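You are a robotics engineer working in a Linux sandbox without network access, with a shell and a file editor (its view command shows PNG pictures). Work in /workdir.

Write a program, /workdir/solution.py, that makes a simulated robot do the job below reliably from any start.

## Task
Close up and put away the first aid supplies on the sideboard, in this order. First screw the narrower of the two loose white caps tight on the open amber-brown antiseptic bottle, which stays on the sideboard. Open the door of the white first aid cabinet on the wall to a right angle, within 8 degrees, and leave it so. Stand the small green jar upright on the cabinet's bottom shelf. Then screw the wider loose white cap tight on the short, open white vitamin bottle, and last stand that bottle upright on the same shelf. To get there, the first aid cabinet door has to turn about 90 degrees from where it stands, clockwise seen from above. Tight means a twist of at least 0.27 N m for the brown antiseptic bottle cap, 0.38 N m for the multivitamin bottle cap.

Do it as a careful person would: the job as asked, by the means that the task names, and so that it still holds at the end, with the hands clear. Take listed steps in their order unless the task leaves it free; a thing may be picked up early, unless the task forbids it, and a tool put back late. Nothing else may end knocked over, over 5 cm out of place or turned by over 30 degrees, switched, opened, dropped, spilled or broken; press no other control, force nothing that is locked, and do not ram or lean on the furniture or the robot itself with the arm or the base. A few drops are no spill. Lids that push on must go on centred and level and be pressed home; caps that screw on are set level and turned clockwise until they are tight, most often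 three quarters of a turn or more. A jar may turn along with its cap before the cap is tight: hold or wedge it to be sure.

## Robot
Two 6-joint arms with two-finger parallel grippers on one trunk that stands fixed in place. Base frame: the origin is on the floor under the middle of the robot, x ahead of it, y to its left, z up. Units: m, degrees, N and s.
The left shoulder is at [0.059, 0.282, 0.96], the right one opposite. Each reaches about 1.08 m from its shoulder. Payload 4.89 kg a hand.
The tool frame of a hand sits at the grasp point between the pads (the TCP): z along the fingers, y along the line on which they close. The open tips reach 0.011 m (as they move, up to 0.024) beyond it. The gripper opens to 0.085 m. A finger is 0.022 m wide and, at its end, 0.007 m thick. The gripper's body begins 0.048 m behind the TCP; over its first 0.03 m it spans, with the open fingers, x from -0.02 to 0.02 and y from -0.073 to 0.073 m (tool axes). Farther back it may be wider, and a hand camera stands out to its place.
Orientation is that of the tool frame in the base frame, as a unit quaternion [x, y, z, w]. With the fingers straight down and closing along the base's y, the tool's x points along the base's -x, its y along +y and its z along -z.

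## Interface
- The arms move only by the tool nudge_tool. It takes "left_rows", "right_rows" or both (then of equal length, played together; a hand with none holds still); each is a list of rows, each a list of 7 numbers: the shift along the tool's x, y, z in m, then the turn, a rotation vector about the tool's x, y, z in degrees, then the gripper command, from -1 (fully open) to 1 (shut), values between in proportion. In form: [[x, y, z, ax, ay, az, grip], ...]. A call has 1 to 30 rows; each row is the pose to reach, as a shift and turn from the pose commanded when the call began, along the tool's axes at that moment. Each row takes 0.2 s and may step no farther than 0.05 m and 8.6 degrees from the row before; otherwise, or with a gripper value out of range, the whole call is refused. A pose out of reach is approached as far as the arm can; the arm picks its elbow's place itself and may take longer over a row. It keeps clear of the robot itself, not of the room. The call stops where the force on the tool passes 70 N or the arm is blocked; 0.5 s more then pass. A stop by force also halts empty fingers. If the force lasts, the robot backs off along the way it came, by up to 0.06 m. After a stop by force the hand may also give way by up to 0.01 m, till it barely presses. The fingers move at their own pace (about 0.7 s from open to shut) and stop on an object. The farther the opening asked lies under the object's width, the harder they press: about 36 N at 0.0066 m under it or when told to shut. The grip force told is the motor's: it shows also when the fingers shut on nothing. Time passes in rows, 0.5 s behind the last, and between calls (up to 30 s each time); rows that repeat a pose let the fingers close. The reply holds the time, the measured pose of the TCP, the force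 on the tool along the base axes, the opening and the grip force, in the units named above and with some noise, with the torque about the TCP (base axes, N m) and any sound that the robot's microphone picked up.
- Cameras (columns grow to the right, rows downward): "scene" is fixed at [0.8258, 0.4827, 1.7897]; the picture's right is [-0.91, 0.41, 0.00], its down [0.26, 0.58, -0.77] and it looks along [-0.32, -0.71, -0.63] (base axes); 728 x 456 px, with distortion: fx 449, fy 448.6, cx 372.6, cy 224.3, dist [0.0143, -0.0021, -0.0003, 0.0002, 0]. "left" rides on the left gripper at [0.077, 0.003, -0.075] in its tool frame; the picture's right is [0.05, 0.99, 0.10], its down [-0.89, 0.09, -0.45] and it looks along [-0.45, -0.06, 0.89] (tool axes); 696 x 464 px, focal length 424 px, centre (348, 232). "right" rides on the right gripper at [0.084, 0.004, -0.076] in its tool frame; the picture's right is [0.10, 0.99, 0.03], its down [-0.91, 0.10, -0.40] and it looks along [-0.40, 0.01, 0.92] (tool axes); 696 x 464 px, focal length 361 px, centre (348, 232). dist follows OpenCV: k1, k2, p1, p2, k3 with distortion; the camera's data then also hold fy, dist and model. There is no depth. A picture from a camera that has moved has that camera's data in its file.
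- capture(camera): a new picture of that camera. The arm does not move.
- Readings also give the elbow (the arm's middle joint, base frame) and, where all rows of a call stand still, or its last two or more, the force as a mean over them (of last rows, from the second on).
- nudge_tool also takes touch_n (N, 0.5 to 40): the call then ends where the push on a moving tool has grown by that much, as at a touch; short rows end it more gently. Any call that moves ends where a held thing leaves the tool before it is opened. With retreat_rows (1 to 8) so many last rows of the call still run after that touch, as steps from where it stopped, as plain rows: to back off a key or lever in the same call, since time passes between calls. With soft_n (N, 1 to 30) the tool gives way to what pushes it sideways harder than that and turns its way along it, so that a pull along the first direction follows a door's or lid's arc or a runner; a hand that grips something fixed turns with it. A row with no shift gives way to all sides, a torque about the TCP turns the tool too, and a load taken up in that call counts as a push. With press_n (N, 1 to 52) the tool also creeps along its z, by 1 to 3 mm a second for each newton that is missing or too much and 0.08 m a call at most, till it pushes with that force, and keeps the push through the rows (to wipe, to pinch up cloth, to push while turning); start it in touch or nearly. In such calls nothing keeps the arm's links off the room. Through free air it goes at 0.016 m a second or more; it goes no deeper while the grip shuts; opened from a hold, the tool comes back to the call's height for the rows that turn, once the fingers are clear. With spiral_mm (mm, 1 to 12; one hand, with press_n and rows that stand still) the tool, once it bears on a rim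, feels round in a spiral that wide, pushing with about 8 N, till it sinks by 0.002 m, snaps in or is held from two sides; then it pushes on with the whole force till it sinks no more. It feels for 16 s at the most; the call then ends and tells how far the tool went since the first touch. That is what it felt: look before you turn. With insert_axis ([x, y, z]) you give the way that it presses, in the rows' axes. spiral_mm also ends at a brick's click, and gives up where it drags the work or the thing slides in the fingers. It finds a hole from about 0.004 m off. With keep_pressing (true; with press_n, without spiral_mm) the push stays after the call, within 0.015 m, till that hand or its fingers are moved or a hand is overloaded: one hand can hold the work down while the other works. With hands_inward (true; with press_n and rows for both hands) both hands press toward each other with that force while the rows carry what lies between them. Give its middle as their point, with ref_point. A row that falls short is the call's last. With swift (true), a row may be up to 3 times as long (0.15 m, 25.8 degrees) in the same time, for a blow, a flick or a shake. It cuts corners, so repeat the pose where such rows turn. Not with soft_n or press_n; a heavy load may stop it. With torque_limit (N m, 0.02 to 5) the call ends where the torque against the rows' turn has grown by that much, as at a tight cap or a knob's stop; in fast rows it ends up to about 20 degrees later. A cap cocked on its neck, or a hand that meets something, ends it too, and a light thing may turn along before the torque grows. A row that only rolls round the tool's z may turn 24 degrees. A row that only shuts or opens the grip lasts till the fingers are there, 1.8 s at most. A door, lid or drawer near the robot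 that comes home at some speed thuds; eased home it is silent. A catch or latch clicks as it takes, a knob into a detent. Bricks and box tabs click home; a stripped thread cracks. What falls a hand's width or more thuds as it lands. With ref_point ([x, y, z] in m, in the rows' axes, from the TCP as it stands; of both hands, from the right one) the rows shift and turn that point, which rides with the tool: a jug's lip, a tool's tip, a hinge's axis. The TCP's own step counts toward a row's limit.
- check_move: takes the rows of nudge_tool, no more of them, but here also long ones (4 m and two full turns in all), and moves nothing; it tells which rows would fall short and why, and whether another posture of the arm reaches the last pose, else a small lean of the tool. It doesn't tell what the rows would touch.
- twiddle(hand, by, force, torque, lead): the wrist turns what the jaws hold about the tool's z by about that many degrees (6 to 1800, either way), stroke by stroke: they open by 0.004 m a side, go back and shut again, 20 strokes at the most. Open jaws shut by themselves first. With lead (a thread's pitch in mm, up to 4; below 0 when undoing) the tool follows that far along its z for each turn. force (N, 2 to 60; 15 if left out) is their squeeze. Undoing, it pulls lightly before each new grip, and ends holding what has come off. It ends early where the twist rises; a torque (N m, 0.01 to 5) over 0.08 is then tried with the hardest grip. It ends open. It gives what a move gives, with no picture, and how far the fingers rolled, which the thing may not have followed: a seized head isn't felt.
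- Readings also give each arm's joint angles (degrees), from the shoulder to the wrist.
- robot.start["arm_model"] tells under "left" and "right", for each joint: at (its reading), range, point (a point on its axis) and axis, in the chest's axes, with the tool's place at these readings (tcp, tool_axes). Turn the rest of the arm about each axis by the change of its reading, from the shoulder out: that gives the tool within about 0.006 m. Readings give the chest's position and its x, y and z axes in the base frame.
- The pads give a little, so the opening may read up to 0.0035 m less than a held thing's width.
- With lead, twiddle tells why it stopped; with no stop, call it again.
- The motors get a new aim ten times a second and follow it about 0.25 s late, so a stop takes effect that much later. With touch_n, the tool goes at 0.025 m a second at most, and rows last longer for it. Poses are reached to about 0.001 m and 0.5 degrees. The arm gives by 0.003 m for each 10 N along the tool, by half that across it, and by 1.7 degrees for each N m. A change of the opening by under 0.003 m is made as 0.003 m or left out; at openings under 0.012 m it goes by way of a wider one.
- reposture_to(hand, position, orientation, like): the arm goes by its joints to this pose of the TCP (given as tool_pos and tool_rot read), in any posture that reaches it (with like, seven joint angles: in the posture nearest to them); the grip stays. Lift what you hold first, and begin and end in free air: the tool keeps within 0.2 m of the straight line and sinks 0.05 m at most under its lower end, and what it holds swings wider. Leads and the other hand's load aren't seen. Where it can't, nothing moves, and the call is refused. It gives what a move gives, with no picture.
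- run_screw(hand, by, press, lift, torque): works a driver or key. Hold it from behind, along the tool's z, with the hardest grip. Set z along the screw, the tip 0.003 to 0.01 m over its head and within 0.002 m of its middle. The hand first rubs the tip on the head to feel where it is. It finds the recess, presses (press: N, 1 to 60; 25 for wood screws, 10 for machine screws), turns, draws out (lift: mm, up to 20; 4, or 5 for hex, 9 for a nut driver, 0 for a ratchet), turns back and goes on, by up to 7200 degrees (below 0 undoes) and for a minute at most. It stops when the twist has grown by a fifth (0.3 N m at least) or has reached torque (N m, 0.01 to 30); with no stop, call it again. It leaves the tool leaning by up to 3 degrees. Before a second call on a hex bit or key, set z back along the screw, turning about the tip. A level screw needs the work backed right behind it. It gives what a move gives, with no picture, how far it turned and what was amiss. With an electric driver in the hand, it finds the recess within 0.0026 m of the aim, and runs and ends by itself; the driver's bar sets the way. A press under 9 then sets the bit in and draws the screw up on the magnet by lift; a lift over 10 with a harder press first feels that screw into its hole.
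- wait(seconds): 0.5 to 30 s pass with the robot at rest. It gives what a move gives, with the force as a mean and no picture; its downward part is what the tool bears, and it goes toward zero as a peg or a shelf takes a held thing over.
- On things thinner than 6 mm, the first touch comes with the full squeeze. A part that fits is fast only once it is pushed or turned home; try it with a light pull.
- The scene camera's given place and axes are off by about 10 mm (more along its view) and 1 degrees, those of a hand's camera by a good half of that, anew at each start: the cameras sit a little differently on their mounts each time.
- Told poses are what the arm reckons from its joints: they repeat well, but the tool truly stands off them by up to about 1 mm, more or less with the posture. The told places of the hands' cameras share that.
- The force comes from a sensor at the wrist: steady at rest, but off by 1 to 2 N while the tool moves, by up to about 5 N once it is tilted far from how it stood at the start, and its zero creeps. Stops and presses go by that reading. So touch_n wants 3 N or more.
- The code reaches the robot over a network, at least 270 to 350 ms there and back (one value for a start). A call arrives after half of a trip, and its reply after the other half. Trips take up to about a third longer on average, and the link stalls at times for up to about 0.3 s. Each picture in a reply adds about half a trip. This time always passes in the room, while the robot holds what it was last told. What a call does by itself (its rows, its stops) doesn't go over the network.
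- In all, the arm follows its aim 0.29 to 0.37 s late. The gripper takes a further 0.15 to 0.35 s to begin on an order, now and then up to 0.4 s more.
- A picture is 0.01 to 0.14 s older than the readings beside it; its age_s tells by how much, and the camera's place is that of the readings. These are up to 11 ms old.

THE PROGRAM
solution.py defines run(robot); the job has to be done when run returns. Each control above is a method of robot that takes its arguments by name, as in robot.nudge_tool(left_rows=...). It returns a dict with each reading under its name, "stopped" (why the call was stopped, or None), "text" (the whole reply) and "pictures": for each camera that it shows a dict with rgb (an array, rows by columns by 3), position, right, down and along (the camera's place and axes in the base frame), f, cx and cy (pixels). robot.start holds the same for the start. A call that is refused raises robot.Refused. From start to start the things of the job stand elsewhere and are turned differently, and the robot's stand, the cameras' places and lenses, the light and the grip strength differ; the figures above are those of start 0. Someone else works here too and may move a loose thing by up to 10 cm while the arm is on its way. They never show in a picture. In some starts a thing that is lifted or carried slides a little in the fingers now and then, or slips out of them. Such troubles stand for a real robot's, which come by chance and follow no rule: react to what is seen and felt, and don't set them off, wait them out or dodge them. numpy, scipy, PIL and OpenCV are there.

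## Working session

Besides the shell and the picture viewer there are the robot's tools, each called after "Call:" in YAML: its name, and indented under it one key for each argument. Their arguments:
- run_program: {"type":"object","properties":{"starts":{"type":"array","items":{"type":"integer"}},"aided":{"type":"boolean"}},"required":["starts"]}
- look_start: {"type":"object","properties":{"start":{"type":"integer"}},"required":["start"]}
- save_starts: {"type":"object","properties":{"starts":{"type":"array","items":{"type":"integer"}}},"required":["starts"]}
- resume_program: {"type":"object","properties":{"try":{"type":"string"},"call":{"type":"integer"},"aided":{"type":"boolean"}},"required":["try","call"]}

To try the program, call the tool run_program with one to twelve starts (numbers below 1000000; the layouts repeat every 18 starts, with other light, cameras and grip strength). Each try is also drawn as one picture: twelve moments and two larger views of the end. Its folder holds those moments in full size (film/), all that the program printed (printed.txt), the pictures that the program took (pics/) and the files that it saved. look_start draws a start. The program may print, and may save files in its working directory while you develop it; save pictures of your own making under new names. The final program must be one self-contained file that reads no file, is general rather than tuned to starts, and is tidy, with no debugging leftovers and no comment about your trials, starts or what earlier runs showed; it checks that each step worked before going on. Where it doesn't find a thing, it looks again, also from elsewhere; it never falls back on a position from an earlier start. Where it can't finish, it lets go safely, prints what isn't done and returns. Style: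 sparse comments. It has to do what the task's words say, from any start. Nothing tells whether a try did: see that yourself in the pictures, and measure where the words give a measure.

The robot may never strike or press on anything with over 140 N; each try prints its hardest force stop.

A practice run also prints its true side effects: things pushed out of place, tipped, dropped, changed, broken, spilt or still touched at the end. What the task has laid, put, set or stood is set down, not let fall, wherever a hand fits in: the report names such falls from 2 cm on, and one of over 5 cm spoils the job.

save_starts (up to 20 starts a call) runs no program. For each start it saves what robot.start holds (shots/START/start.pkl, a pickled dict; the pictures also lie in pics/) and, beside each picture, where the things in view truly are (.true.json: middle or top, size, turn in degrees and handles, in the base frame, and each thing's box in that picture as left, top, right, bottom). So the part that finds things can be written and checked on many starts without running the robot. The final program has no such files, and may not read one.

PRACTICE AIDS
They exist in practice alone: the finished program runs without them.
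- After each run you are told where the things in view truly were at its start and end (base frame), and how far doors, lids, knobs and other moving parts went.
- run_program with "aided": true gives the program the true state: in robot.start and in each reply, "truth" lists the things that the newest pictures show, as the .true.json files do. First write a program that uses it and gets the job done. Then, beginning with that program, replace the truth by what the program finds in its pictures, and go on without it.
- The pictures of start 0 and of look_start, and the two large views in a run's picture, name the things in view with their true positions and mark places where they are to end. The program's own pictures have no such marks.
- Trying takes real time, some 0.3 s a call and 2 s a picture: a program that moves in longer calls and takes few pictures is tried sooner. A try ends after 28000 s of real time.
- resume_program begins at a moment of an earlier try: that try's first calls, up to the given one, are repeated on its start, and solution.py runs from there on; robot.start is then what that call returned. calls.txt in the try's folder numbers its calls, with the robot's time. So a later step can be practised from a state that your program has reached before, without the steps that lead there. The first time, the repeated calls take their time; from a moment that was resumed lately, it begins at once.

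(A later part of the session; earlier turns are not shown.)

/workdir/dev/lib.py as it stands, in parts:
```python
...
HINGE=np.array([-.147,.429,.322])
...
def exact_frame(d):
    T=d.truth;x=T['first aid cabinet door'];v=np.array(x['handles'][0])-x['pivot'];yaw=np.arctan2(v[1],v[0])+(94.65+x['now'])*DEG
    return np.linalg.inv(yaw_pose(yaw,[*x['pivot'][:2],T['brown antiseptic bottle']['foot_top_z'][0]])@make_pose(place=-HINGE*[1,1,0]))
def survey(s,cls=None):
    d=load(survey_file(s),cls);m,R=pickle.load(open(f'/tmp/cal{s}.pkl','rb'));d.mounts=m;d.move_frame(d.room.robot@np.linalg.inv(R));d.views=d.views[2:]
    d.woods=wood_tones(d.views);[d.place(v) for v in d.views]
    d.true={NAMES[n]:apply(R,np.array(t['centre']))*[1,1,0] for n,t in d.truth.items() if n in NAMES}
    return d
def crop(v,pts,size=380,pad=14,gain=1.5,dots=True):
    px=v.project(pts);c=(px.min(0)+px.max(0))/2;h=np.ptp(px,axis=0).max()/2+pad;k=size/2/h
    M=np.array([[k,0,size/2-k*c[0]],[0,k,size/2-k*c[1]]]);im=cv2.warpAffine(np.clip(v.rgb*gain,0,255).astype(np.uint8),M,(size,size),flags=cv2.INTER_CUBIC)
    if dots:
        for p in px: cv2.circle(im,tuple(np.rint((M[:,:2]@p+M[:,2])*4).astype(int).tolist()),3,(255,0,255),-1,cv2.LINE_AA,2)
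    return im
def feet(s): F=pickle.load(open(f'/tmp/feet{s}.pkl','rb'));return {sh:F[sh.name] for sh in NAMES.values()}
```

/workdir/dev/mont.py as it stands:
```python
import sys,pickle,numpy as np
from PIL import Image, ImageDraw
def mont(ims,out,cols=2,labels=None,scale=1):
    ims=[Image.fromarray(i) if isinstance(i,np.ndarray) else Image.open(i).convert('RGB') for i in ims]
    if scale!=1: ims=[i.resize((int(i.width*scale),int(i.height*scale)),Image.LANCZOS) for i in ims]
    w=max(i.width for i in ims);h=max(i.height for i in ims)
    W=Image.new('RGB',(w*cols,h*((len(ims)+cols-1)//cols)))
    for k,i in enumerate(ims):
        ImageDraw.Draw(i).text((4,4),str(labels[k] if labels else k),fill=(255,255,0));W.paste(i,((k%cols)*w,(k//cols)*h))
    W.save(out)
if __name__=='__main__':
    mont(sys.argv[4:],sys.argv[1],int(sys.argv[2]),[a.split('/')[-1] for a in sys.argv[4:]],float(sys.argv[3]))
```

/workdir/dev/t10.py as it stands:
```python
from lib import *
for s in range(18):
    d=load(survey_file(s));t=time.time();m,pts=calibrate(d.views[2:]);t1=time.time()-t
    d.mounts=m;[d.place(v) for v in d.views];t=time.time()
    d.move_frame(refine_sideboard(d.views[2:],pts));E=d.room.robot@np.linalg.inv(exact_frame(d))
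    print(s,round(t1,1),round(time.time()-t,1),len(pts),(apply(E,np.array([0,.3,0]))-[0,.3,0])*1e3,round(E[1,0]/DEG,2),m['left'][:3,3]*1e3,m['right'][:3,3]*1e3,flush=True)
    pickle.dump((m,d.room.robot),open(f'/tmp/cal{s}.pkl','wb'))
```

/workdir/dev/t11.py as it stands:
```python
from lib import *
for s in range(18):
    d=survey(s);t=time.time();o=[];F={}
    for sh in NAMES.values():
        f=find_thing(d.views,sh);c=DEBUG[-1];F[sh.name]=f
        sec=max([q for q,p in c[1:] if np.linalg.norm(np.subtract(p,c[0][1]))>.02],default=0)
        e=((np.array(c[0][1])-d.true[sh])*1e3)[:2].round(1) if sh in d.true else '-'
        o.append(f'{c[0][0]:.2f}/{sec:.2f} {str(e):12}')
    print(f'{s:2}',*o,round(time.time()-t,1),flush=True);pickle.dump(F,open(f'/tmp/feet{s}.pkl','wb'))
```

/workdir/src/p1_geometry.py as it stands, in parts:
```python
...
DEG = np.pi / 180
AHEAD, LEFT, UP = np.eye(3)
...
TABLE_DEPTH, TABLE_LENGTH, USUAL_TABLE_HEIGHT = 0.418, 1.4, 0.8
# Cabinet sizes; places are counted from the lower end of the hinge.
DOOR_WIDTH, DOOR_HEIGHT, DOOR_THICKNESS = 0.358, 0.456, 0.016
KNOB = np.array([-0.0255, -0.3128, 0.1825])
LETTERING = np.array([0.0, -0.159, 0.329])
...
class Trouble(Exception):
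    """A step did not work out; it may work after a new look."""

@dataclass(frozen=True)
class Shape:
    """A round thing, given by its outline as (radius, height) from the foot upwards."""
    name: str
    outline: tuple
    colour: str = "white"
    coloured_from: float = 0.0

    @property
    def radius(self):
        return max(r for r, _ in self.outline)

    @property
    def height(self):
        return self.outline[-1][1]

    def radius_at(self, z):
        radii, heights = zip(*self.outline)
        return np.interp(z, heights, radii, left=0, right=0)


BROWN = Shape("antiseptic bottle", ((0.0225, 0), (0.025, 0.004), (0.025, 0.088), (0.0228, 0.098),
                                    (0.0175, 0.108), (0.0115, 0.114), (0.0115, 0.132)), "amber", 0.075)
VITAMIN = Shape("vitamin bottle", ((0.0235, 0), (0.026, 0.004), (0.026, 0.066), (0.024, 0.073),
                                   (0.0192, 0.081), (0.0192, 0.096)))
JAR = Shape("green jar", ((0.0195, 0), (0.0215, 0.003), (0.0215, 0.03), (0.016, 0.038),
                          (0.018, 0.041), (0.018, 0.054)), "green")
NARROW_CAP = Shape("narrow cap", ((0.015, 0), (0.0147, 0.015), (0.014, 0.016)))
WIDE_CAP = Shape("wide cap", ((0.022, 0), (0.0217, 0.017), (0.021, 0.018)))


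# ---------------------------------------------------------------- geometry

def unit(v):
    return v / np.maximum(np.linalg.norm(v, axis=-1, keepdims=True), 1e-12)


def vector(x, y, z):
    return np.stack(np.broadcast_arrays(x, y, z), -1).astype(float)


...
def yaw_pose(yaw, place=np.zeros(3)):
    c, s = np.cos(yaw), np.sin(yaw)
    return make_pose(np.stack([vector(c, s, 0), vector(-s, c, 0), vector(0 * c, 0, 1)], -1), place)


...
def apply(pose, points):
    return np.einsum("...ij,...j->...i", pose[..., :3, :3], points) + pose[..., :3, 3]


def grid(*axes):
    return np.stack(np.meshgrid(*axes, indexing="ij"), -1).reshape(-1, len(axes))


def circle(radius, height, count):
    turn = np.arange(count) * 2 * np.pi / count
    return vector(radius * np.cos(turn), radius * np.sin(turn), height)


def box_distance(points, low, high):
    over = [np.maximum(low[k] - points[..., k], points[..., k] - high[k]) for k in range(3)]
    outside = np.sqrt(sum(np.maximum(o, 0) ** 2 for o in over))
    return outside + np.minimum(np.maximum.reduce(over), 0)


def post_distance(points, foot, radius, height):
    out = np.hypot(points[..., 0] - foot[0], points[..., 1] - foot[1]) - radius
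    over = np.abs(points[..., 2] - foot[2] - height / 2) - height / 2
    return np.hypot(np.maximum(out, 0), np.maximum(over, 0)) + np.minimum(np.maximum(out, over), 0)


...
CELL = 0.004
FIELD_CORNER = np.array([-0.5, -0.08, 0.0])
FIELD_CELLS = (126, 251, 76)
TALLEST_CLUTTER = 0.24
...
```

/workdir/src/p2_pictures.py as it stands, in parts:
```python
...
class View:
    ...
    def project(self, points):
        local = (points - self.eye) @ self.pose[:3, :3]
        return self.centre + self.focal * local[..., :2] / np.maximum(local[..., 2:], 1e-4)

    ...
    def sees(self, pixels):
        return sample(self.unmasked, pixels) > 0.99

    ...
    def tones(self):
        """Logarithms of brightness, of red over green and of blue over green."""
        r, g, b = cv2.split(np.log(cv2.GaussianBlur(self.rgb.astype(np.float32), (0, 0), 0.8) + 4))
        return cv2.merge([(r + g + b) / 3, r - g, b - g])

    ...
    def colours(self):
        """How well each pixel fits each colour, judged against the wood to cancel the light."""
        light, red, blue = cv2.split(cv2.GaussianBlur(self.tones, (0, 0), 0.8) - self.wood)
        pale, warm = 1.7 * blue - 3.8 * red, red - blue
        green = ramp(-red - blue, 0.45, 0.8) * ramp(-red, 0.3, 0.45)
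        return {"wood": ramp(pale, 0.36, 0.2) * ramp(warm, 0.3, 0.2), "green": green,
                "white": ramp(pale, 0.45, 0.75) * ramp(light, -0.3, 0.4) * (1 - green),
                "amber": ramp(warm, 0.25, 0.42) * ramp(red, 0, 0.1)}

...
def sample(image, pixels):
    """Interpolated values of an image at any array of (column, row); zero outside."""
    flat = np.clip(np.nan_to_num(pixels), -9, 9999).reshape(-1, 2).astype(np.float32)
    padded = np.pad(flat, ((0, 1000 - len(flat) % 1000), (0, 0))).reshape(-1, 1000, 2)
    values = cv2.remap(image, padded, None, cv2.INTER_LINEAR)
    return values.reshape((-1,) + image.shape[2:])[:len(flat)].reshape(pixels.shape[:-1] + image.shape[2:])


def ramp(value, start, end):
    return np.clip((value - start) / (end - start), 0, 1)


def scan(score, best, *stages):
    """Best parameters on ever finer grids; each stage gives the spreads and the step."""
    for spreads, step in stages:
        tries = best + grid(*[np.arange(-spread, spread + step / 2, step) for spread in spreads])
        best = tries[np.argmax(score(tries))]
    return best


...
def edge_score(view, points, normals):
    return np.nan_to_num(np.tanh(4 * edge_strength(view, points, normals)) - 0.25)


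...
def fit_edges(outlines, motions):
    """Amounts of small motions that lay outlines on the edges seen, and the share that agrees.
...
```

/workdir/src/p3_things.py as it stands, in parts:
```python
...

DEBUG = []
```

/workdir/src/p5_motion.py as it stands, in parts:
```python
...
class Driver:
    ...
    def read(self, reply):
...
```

View /workdir/view/a.png

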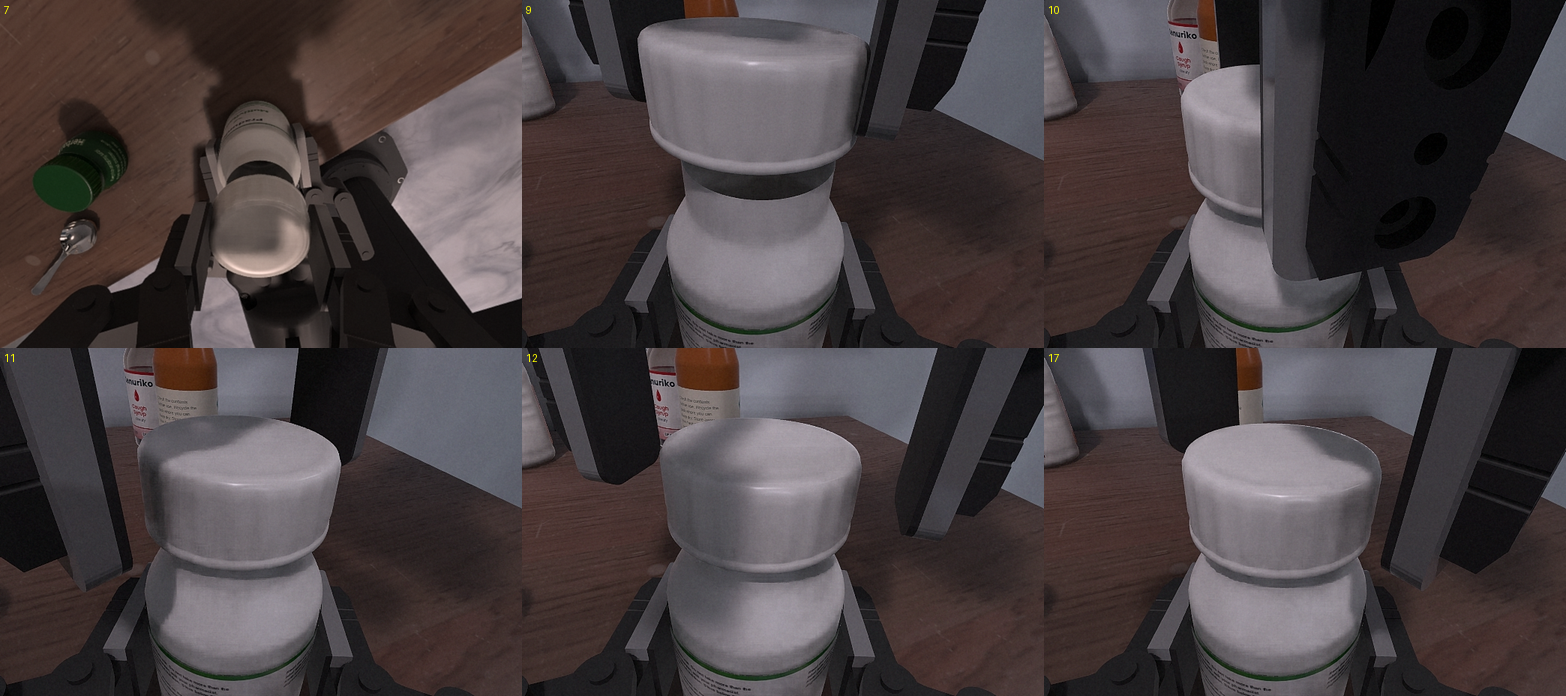

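```bash
cd /workdir && python3 - <<'E'
s=open('src/p1_geometry.py').read()
a=s.index('@dataclass(frozen=True)\nclass Shape');b=s.index("# ---------------------------------------------------------------- geometry")
s=s[:a]+'''@dataclass(frozen=True)
class Shape:
    """A round thing; its visible outline is given as (radius, height) from the foot upwards."""
    name: str
    radius: float
    height: float
    outline: tuple
    colour: str = "white"
    coloured_from: float = 0.0

    def radius_at(self, z):
        radii, heights = zip(*self.outline)
        return np.interp(z, heights, radii, left=0, right=0)


BROWN = Shape("antiseptic bottle", 0.025, 0.132,
              ((0.022, 0), (0.0253, 0.005), (0.0252, 0.085), (0.0228, 0.099), (0.0172, 0.108),
               (0.011, 0.1165), (0.0108, 0.132)), "amber", 0.075)
VITAMIN = Shape("vitamin bottle", 0.026, 0.096,
                ((0.0233, 0), (0.0265, 0.005), (0.0266, 0.06), (0.024, 0.069), (0.0192, 0.078),
                 (0.0192, 0.088)))
JAR = Shape("green jar", 0.0215, 0.054,
            ((0.0188, 0), (0.0212, 0.0035), (0.021, 0.024), (0.016, 0.036), (0.018, 0.04),
             (0.0176, 0.0535)), "green")
NARROW_CAP = Shape("narrow cap", 0.015, 0.016, ((0.015, 0), (0.0152, 0.016)))
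WIDE_CAP = Shape("wide cap", 0.022, 0.018, ((0.022, 0), (0.0215, 0.016), (0.0205, 0.018)))


'''+s[b:]
s=s.replace("DOOR_WIDTH, DOOR_HEIGHT, DOOR_THICKNESS = 0.358, 0.456, 0.016","DOOR_WIDTH, DOOR_HEIGHT, DOOR_THICKNESS, CABINET_DEPTH = 0.358, 0.456, 0.016, 0.147")
s=s.replace("KNOB = np.array([-0.0255, -0.3128, 0.1825])","KNOB, KNOB_RADIUS = np.array([-0.0255, -0.3128, 0.1825]), 0.016")
open('src/p1_geometry.py','w').write(s)
s=open('src/p2_pictures.py').read()
s+='''

def door_outline(hinge, angle, view):
    """The view, with points and outward normals of the door's face and knob as seen in it."""
    pose = yaw_pose(-angle, hinge)
    eye = apply(np.linalg.inv(pose), view.eye)
    face = DOOR_THICKNESS * (eye[0] > 0)
    across, high = np.linspace(-DOOR_WIDTH + 0.01, -0.01, 40), np.linspace(0.01, DOOR_HEIGHT - 0.01, 40)
    points = np.vstack([vector(face, across, 0), vector(face, across, DOOR_HEIGHT),
                        vector(face, -DOOR_WIDTH, high), vector(face, 0, high)])
    tangents = np.repeat([-LEFT, LEFT, UP, -UP], 40, 0) * -np.sign(eye[0])
    normals = unit(np.cross(tangents, eye - points))
    if eye[0] < 0:
        aside = unit(np.cross(eye - KNOB, UP))
        rim = circle(1, 0, 60)[:, :2] @ [aside, unit(np.cross(eye - KNOB, aside))]
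        points, normals = np.vstack([points, KNOB + KNOB_RADIUS * rim]), np.vstack([normals, rim])
    return view, apply(pose, points), normals @ pose[:3, :3].T


def find_cabinet(views):
    """Foot of the hinge of the shut door that bears the green lettering."""
    spots = []
    for view in views:
        pixels = np.argwhere(view.colours["green"] * view.unmasked > 0.3)[:, ::-1]
        rays = view.rays(pixels)
        rays = rays[rays[:, 0] > 0.2]
        spots.extend(view.eye - rays * (CABINET_DEPTH + view.eye[0]) / rays[:, :1])
    spots = np.reshape(spots, (-1, 3))
    counts, *edges = np.histogram2d(spots[:, 1], spots[:, 2], [np.arange(-0.5, 1.5, 0.004), np.arange(0.4, 1.2, 0.004)])
    counts = ndimage.gaussian_filter(ndimage.uniform_filter(counts, (47, 7)), 1) * 47 * 7
    if counts.max() < 60:
        raise Trouble("the first aid cabinet is not in sight")
    y, z = (edge[k] + 0.002 for edge, k in zip(edges, np.unravel_index(counts.argmax(), counts.shape)))
    hinge = (-CABINET_DEPTH, y, z) - LETTERING
    outlines = [door_outline(hinge, 0, view) for view in views]

    def score(tries):
        return sum(edge_score(view, points + tries[:, None], normals).sum(1) for view, points, normals in outlines)

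    hinge = hinge + scan(score, np.zeros(3), ((0, 0.06, 0.008), 0.001), ((0.008, 0.003, 0.003), 0.001))
    shift, agreement = fit_edges([door_outline(hinge, 0, view) for view in views], lambda _: np.eye(3))
    DEBUG.append((counts.max(), agreement, (-CABINET_DEPTH, y, z) - LETTERING))
    if agreement < 0.3:
        raise Trouble("the cabinet's outline is unclear")
    return hinge + shift
'''
open('src/p2_pictures.py','w').write(s)
E
cd dev; python3 t10.py >/dev/null; python3 t11.py | cut -c1-130; cat > t13.py <<'E'
from lib import *
ims=[]
for s in range(18):
    d=survey(s);t=time.time();V=d.views[4:6]
    try: h=find_cabinet(V)
    except Trouble as e: print(s,e);continue
    E=d.room.robot@np.linalg.inv(exact_frame(d));print(s,((h-apply(E,HINGE))*1e3).round(1),round(DEBUG[-1][0]),DEBUG[-1][1].round(2),((DEBUG[-1][2]-h)*1e3).round(),end=' | ')
    if s in(1,3):
        for v in V: p=door_outline(h,0,v)[1];ims+=[crop(v,p,pad=0),crop(v,p[160:])]
mont(ims,'../view/a.png',4)
E
python3 t13.py
```

```text
 0 0.60/0.00 [0.1 0.5]    0.56/0.35 [-0.2  0.1]  0.76/0.00 [-0.4  0.4]  0.86/0.42 [-1.1 -0.1]  0.80/0.39 [-0.8  0.4]  4.3
 1 0.68/0.00 [-0.9  0.6]  0.52/0.25 [-0.6  0.4]  0.75/0.00 [-0.4  0. ]  0.85/0.42 [-1.  1.]    0.90/0.35 [-0.7  0.4]  4.2
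 2 0.63/0.00 [-1.  -0.3]  0.72/0.29 [-0.3  1.4]  0.74/0.00 [-0.3  0. ]  0.91/0.40 [-1.   0.2]  0.90/0.41 [0.  0.5]    4.1
 3 0.64/0.00 [ 0.6 -0.7]  0.57/0.23 [ 0.4 -0.7]  0.78/0.00 [ 0.9 -0.3]  0.88/0.43 [ 0.6 -0.6]  0.83/0.39 [-0.2 -0.6]  4.0
 4 0.63/0.00 [0.  1.3]    0.60/0.21 [0.3 1. ]    0.77/0.00 [0.3 0.4]    0.93/0.39 [-1.1  0.9]  0.89/0.34 [-0.7  1.4]  4.1
 5 0.72/0.17 [ 0.3 -0.8]  0.70/0.26 [-0.2 -0.1]  0.82/0.00 [-0.9 -1. ]  0.91/0.38 [-1.1 -0.5]  0.86/0.39 [-0.4 -0.4]  4.4
 6 0.68/0.00 [-1.2  0. ]  0.47/0.25 [-0.1  0.1]  0.80/0.00 [-0.  -0.3]  0.90/0.43 [ 0.2 -0.1]  0.86/0.41 [-0.5  0. ]  3.9
 7 0.73/0.00 [ 0.9 -0.4]  0.20/0.19 [247.6 737.5] 0.80/0.00 [ 0.5 -0.1]  0.91/0.46 [0.  0.6]    0.89/0.36 [0.2 0.1]    4.3
 8 0.60/0.16 [-0.1 -1. ]  0.59/0.25 [-0.1 -1.1]  0.78/0.00 [-0.  -0.7]  0.90/0.37 [-0.4 -0.4]  0.92/0.32 [-0.2 -0.9]  4.2
 9 0.70/0.00 [0.4 0.1]    0.78/0.22 [-1.1 -0.2]  0.70/0.00 [0.1 0.2]    0.88/0.44 [-1.2 -0.3]  0.89/0.44 [-0.5  0.5]  4.0
10 0.63/0.00 [-1.3  0.2]  0.68/0.25 [-1.2 -0.5]  0.75/0.00 [-1.1 -0.6]  0.88/0.38 [-1.1 -0.3]  0.68/0.34 [-1.   0.3]  4.2
11 0.57/0.00 [-0.8 -0.3]  0.79/0.22 [-0.9 -0.8]  0.74/0.00 [-1.4 -0.2]  0.90/0.39 [-1.  -0.7]  0.87/0.37 [-1.  -0.7]  4.0
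12 0.68/0.00 [-0.2  0.2]  0.23/0.08 [153.6 149.3] 0.76/0.00 [-0.4  0.2]  0.86/0.37 [-0.8 -0.1]  0.83/0.39 [-0.9  0.6]  4.0
13 0.62/0.00 [-0.8 -0.6]  0.71/0.19 [-0.6  0. ]  0.77/0.00 [-0.8 -0.9]  0.93/0.40 [-0.1  0.1]  0.88/0.37 [ 0.1 -0.2]  4.0
14 0.64/0.00 [-0.2  0.3]  0.69/0.25 [-0.1 -0.7]  0.80/0.00 [-0.4 -0.2]  0.89/0.33 [-0.4 -0.5]  0.70/0.32 [ 0.3 -0.2]  4.1
15 0.68/0.00 [-0.5  0.5]  0.67/0.16 [ 0.1 -0.5]  0.80/0.00 [-1.1 -0.1]  0.90/0.39 [-0.2 -0.2]  0.84/0.27 [-1.  -0.5]  4.1
16 0.63/0.14 [1.4 0.8]    0.56/0.20 [1.3 0.4]    0.69/0.00 [ 1.  -0.3]  0.86/0.39 [0.2 0.6]    0.86/0.39 [0.8 0.6]    4.0
17 0.62/0.00 [-2.8  0.6]  0.59/0.27 [-0.2 -0.3]  0.58/0.00 [-0.1 -1.3]  0.90/0.39 [-0.4  0.3]  0.88/0.37 [0.5 0.1]    3.9
0 [ 2.9 -1.4  0.2] 593 0.57 [-3. -4. -1.] | 1 [ 1.6  0.6 -0.5] 376 0.67 [-2. -2. -1.] | 2 the first aid cabinet is not in sight
3 [ 2.4 -1.9 -0.1] 583 0.53 [ -1. -13.   3.] | 4 [-0.  -0.3 -0.6] 185 0.82 [ 1. -4. -0.] | 5 [ 0.5 -0.1 -1.3] 79 0.54 [-0. -7.  3.] | 6 [ 1.3 -0.8  1.4] 96 0.75 [1. 6. 2.] | 7 [ 0.5  0.3 -0.5] 322 0.86 [ 2. -1.  3.] | 8 [2.  0.3 0.2] 336 0.53 [-1.  1.  2.] | 9 [ 5.4 -0.9 -1.2] 1040 0.55 [-4. -1.  1.] | 10 [ 2.5 -0.2 -0.7] 1002 0.7 [-2.  1. -1.] | 11 [-0.5  0.5  0.9] 770 0.78 [0. 1. 2.] | 12 [ 4.3  0.3 -0.6] 495 0.58 [-4. -2. -0.] | 13 the first aid cabinet is not in sight
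14 [ 1.3 -0.6  0.4] 214 0.83 [-1. -2.  3.] | 15 [ 1.4 -0.4  0.3] 323 0.63 [-1. -3.  2.] | 16 [-0.1  1.5  1.4] 512 0.62 [ 2. -3.  2.] | 17 [-0.9  0.3  0.2] 178 0.55 [-0. -1. -1.] | 
```

View /workdir/view/a.png

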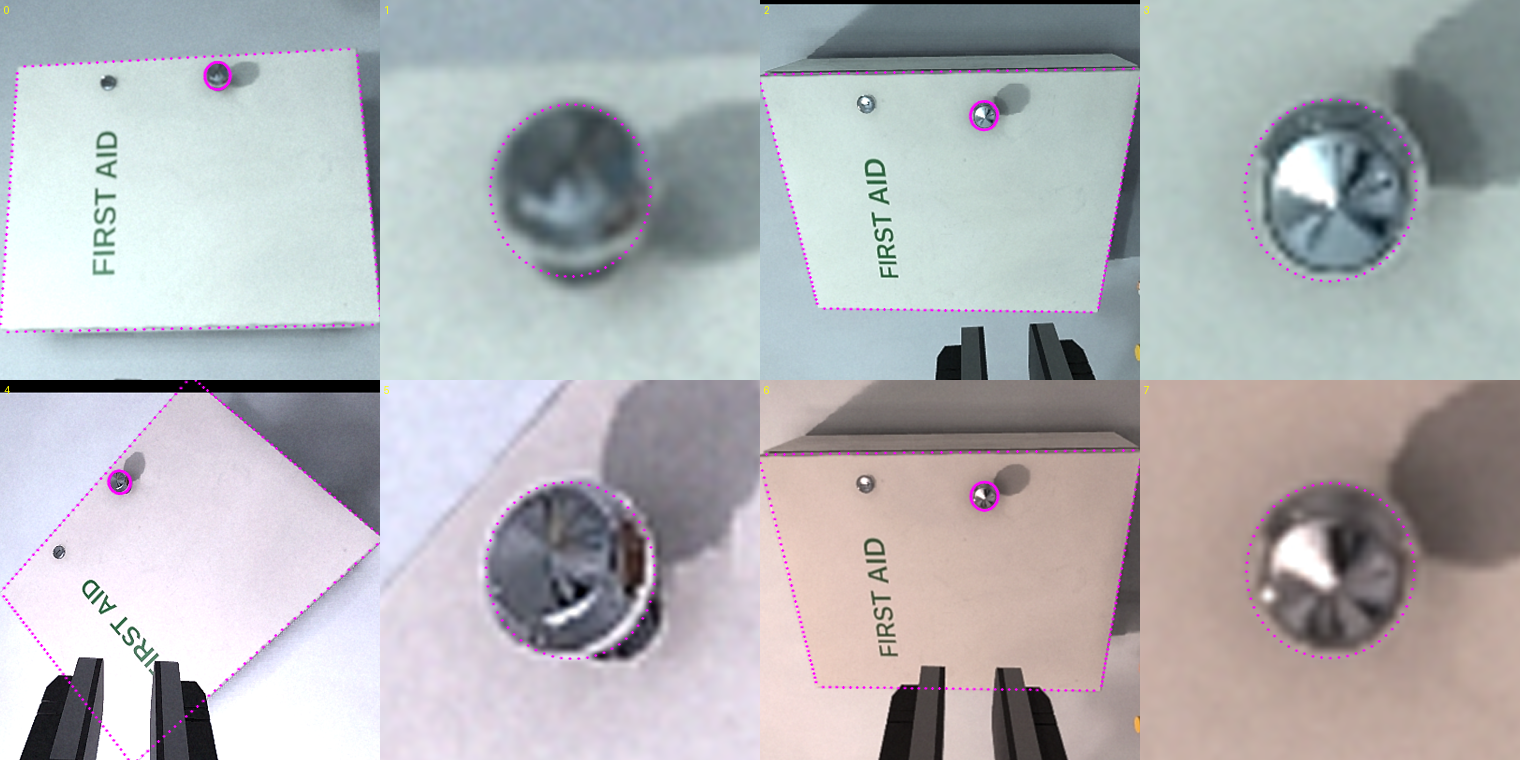

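```bash
cd /workdir && python3 - <<'E'
s=open('src/p2_pictures.py').read()
a=s.index("def find_cabinet")
s=s[:a]+'''def find_cabinet(views):
    """Foot of the hinge of the shut door that bears the green lettering."""
    spots = grid([-CABINET_DEPTH], np.linspace(-0.5, 1.5, 500), np.linspace(0.4, 1.2, 200)).reshape(500, 200, 3)
    green, seen = 0, 0.1
    for view in views:
        tint = view.tones[..., 1] + view.tones[..., 2]
        pixels = view.project(spots)
        green = green + sample(ramp(cv2.blur(tint, (41, 41)) - tint, 0.06, 0.16), pixels) * view.sees(pixels)
        seen = seen + view.sees(pixels)
    band = ndimage.uniform_filter(green / seen, (47, 7)) - ndimage.uniform_filter(green / seen, (47, 35))
    if band.max() < 0.06:
        raise Trouble("the first aid cabinet is not in sight")
    hinge = spots.reshape(-1, 3)[band.argmax()] - LETTERING
    outlines = [door_outline(hinge, 0, view) for view in views]

    def score(tries):
        return sum(edge_score(view, points + tries[:, None], normals).sum(1) for view, points, normals in outlines)

    hinge = hinge + scan(score, np.zeros(3), ((0, 0.06, 0.01), 0.001))
    shift, agreement = fit_edges([door_outline(hinge, 0, view) for view in views], lambda _: np.eye(3)[1:])
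    DEBUG.append((band.max() * 100, agreement, spots.reshape(-1, 3)[band.argmax()] - LETTERING))
    if agreement < 0.3:
        raise Trouble("the cabinet's outline is unclear")
    return hinge + (0, *shift)


def find_door_angle(views, hinge, guess, spread):
    angles = guess + np.arange(-spread, spread, 0.2 * DEG)
    scores = [sum(edge_score(*door_outline(hinge, angle, view)).sum() for view in views) for angle in angles]
    return angles[np.argmax(scores)]
'''
open('src/p2_pictures.py','w').write(s)
s=open('src/p3_things.py').read()
s=s.replace('''

DEBUG = []''','''

def map_clutter(views, things):
    """Which cells over the sideboard may hold something other than the known things."""
    cells = (FIELD_CORNER + CELL * grid(*map(np.arange, FIELD_CELLS))).reshape(*FIELD_CELLS, 3).astype(np.float32)
    votes = 0
    for view in views:
        _, patches, sizes, _ = cv2.connectedComponentsWithStats(np.uint8(view.colours["wood"] * view.unmasked > 0.3))
        bare = view.colours["wood"] * view.unmasked * (sizes[patches, cv2.CC_STAT_AREA] > 3000)
        votes = votes + sample(bare, view.project(cells))
    doubtful, ground = votes < 0.8, cells[:, :, 0]
    gap = np.min([post_distance(ground, foot, shape.radius, 1) for shape, foot in things.items()], 0)
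    covered = (ndimage.binary_fill_holes(doubtful[:, :, 0] | doubtful[:, :, 1]) & (gap > 0.008)
               & (box_distance(ground, (0.006 - TABLE_DEPTH, 0.006, -1), (-0.006, 9, 1)) < 0))
    solid = ndimage.binary_opening(covered, iterations=3)
    aside = ndimage.distance_transform_edt(~solid) * CELL
    tops = np.logical_and.accumulate(doubtful, 2).sum(2) * CELL * solid
    tops = np.minimum(ndimage.maximum_filter(tops, 13), TALLEST_CLUTTER)
    heights = cells[0, 0, :, 2]
    overhang = np.interp(heights, (0, 0.1, 0.15), (0.002, 0.01, 0.025))
    filled = doubtful & (heights <= tops[..., None]) & (aside[..., None] <= overhang)
    filled[:, :, :3] |= (covered & (gap > 0.02))[..., None]
    return filled


DEBUG = []''')
open('src/p3_things.py','w').write(s)
E
cd dev; python3 t13.py; cat > t14.py <<'E'
from lib import *
ims=[]
for s in range(18):
    d=survey(s);t=time.time();F={k:(v if v is not None else d.true[k]) for k,v in feet(s).items()}
    f=map_clutter(d.views,F);t=time.time()-t;top=(f*np.arange(1,77)).max(2)*CELL;pickle.dump((F,np.packbits(f)),open(f'/tmp/map{s}.pkl','wb'))
    im=cv2.applyColorMap((top/.25*255).astype(np.uint8),cv2.COLORMAP_TURBO)[...,::-1].copy();im[~f[:,:,8]]//=2;im[top==0]=20;im=cv2.resize(im,None,fx=2,fy=2,interpolation=0)
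    P=lambda p:tuple(np.rint(((p-FIELD_CORNER)/CELL*2+.5)[1::-1]).astype(int).tolist())
    cv2.rectangle(im,P(np.array([-TABLE_DEPTH,0,0])),P(np.array([0,1.4,0])),(90,90,90));cv2.rectangle(im,P(HINGE),P(np.array([0,.071,0])),(90,90,160))
    for sh,p in F.items(): cv2.circle(im,P(p),round(sh.radius/CELL*2),{'white':(255,255,255),'amber':(255,140,0),'green':(0,255,0)}[sh.colour])
    for p in d.shots:
        for n,x in p['truth'].items():
            if n in('tumbler','water bottle','medicine bottle'): cv2.circle(im,P(apply(d.room.robot,np.array(x['centre']))),round(x['size'][0]/CELL),(255,0,255))
    ims.append(np.ascontiguousarray(im[::-1,::-1][:220]))
print(t);mont(ims,'../view/a.png',3)
E
python3 t14.py
```

```text
0 [ 0.3 -1.5  0.3] 30 0.53 [0. 0. 3.] | 1 [-0.2  0.2 -0.7] 28 0.72 [0. 2. 2.] | 2 [ 0.6  0.6 -1.1] 29 0.53 [ 0.  2. -0.] | 3 [ 1.5 -1.8  0. ] 28 0.58 [0. 3. 2.] | 4 [ 0.9 -0.1 -0.5] 26 0.79 [ 0. -1. -1.] | 5 [ 0.2 -0.  -1.2] 30 0.52 [0. 1. 2.] | 6 [ 2.  -0.7  1.5] 26 0.74 [0. 2. 1.] | 7 [ 2.1 -0.1 -0.5] 31 0.79 [ 0. -1.  2.] | 8 [ 1.2 -0.   0.2] 29 0.55 [0. 1. 2.] | 9 [ 1.  -1.3  0. ] 30 0.49 [ 0.  2. -1.] | 10 [ 0.3 -0.2 -0.9] 29 0.64 [ 0.  1. -2.] | 11 [-0.4  0.5  0.9] 31 0.78 [0. 1. 1.] | 12 [-0.2  0.4 -0.5] 30 0.47 [ 0.  2. -1.] | 13 [-0.1 -0.9 -0.5] 27 0.65 [0. 2. 2.] | 14 [ 0.7 -0.8  0.3] 29 0.82 [0. 2. 2.] | 15 [ 0.7 -0.5  0.3] 32 0.61 [0. 1. 1.] | 16 [1.5 1.5 1.3] 29 0.6 [0. 0. 2.] | 17 [-1.   0.2  0.1] 27 0.57 [ 0.  2. -1.] | 0.9395203590393066
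```

View /workdir/view/a.png

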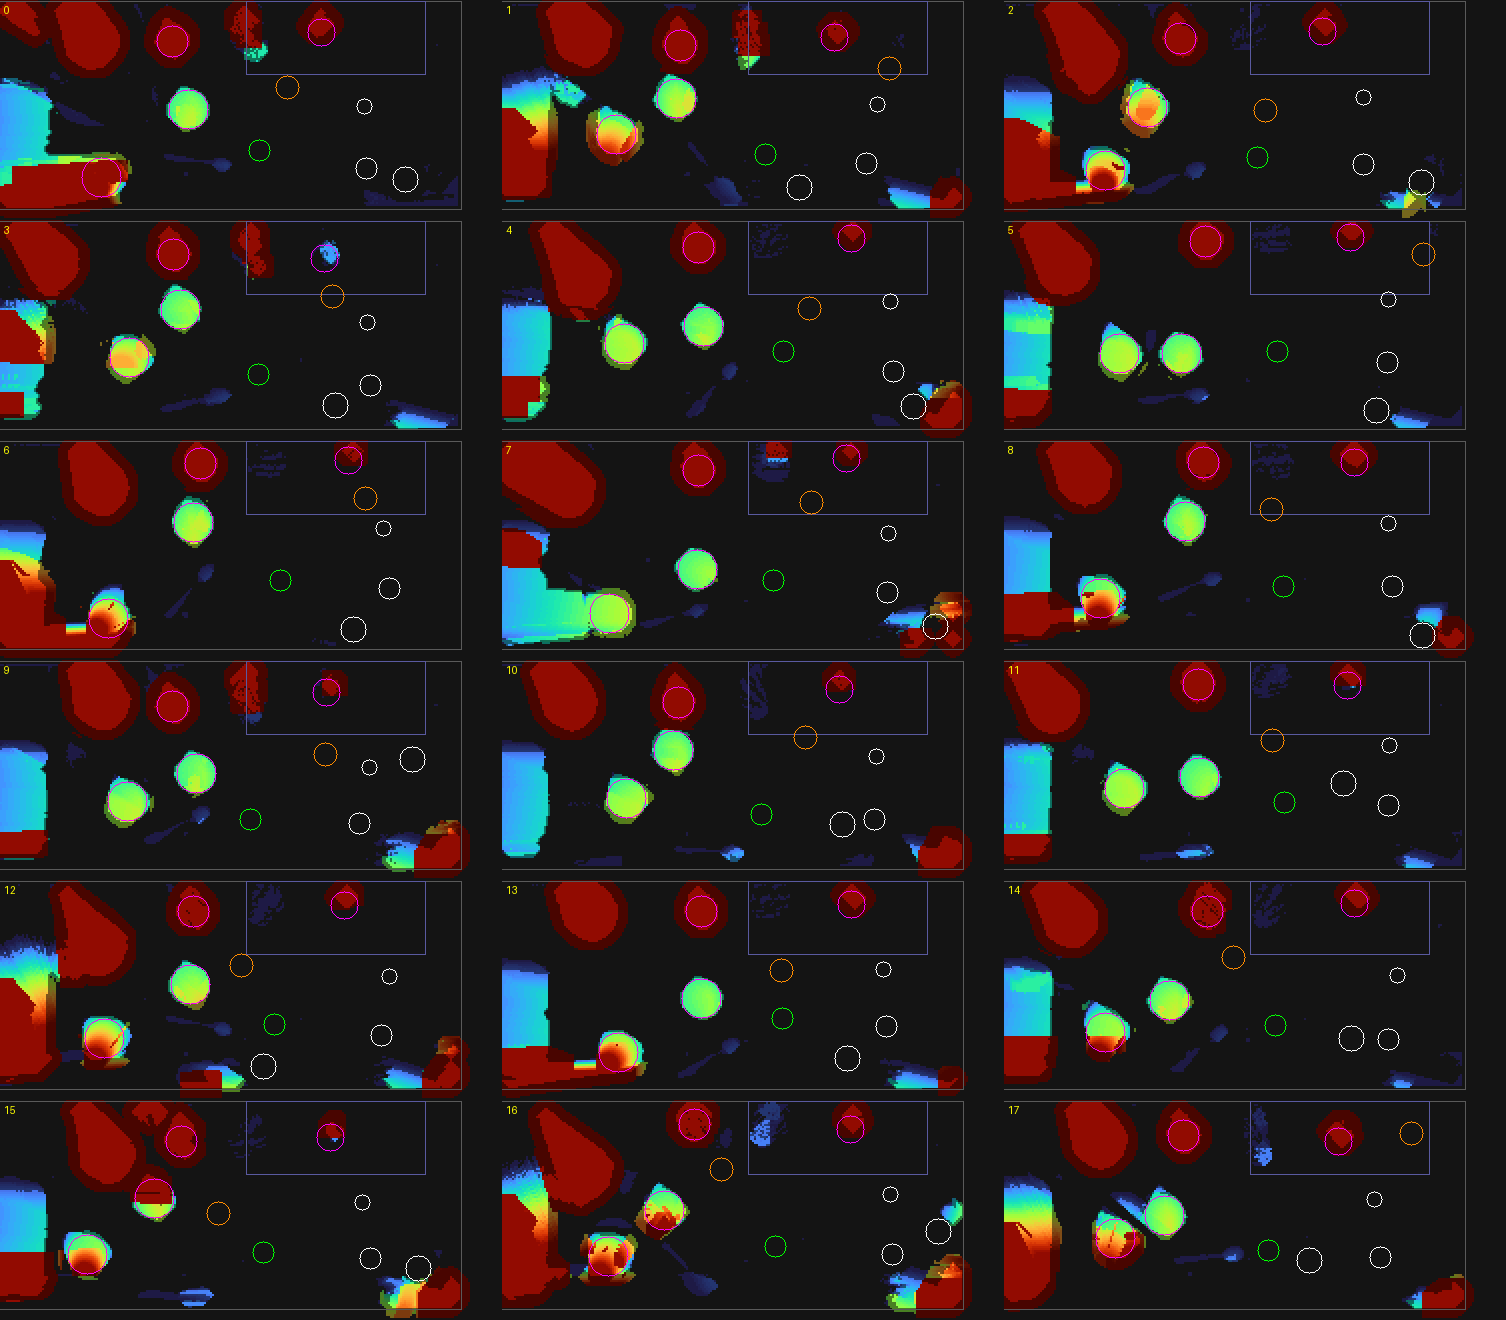

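```bash
cd /workdir && python3 - <<'E'
s=open('src/p3_things.py').read()
s=s.replace('''        _, patches, sizes, _ = cv2.connectedComponentsWithStats(np.uint8(view.colours["wood"] * view.unmasked > 0.3))
        bare = view.colours["wood"] * view.unmasked * (sizes[patches, cv2.CC_STAT_AREA] > 3000)
        votes = votes + sample(bare, view.project(cells))
''','''        bare = cv2.morphologyEx(view.colours["wood"] * view.unmasked, cv2.MORPH_OPEN, np.ones((5, 5)))
        _, patches, sizes, _ = cv2.connectedComponentsWithStats(np.uint8(bare > 0.3))
        votes = votes + sample(bare * (sizes[patches, cv2.CC_STAT_AREA] > 3000), view.project(cells))
''')
open('src/p3_things.py','w').write(s)
s=open('src/p2_pictures.py').read()
s=s.replace('''return {"wood": ramp(pale, 0.36, 0.2) * ramp(warm, 0.3, 0.2), "green": green,''','''return {"wood": ramp(pale, 0.38, 0.24) * ramp(warm, 0.25, 0.18) * ramp(light, 0.55, 0.4), "green": green,''')
open('src/p2_pictures.py','w').write(s)
s=open('dev/t14.py').read()
s=s.replace("mont(ims,'../view/a.png',3)","mont(ims,'../view/a.png',4,None,.7)")
open('dev/t14.py','w').write(s)
E
cd dev; python3 t14.py
```

```text
0.9980809688568115
```

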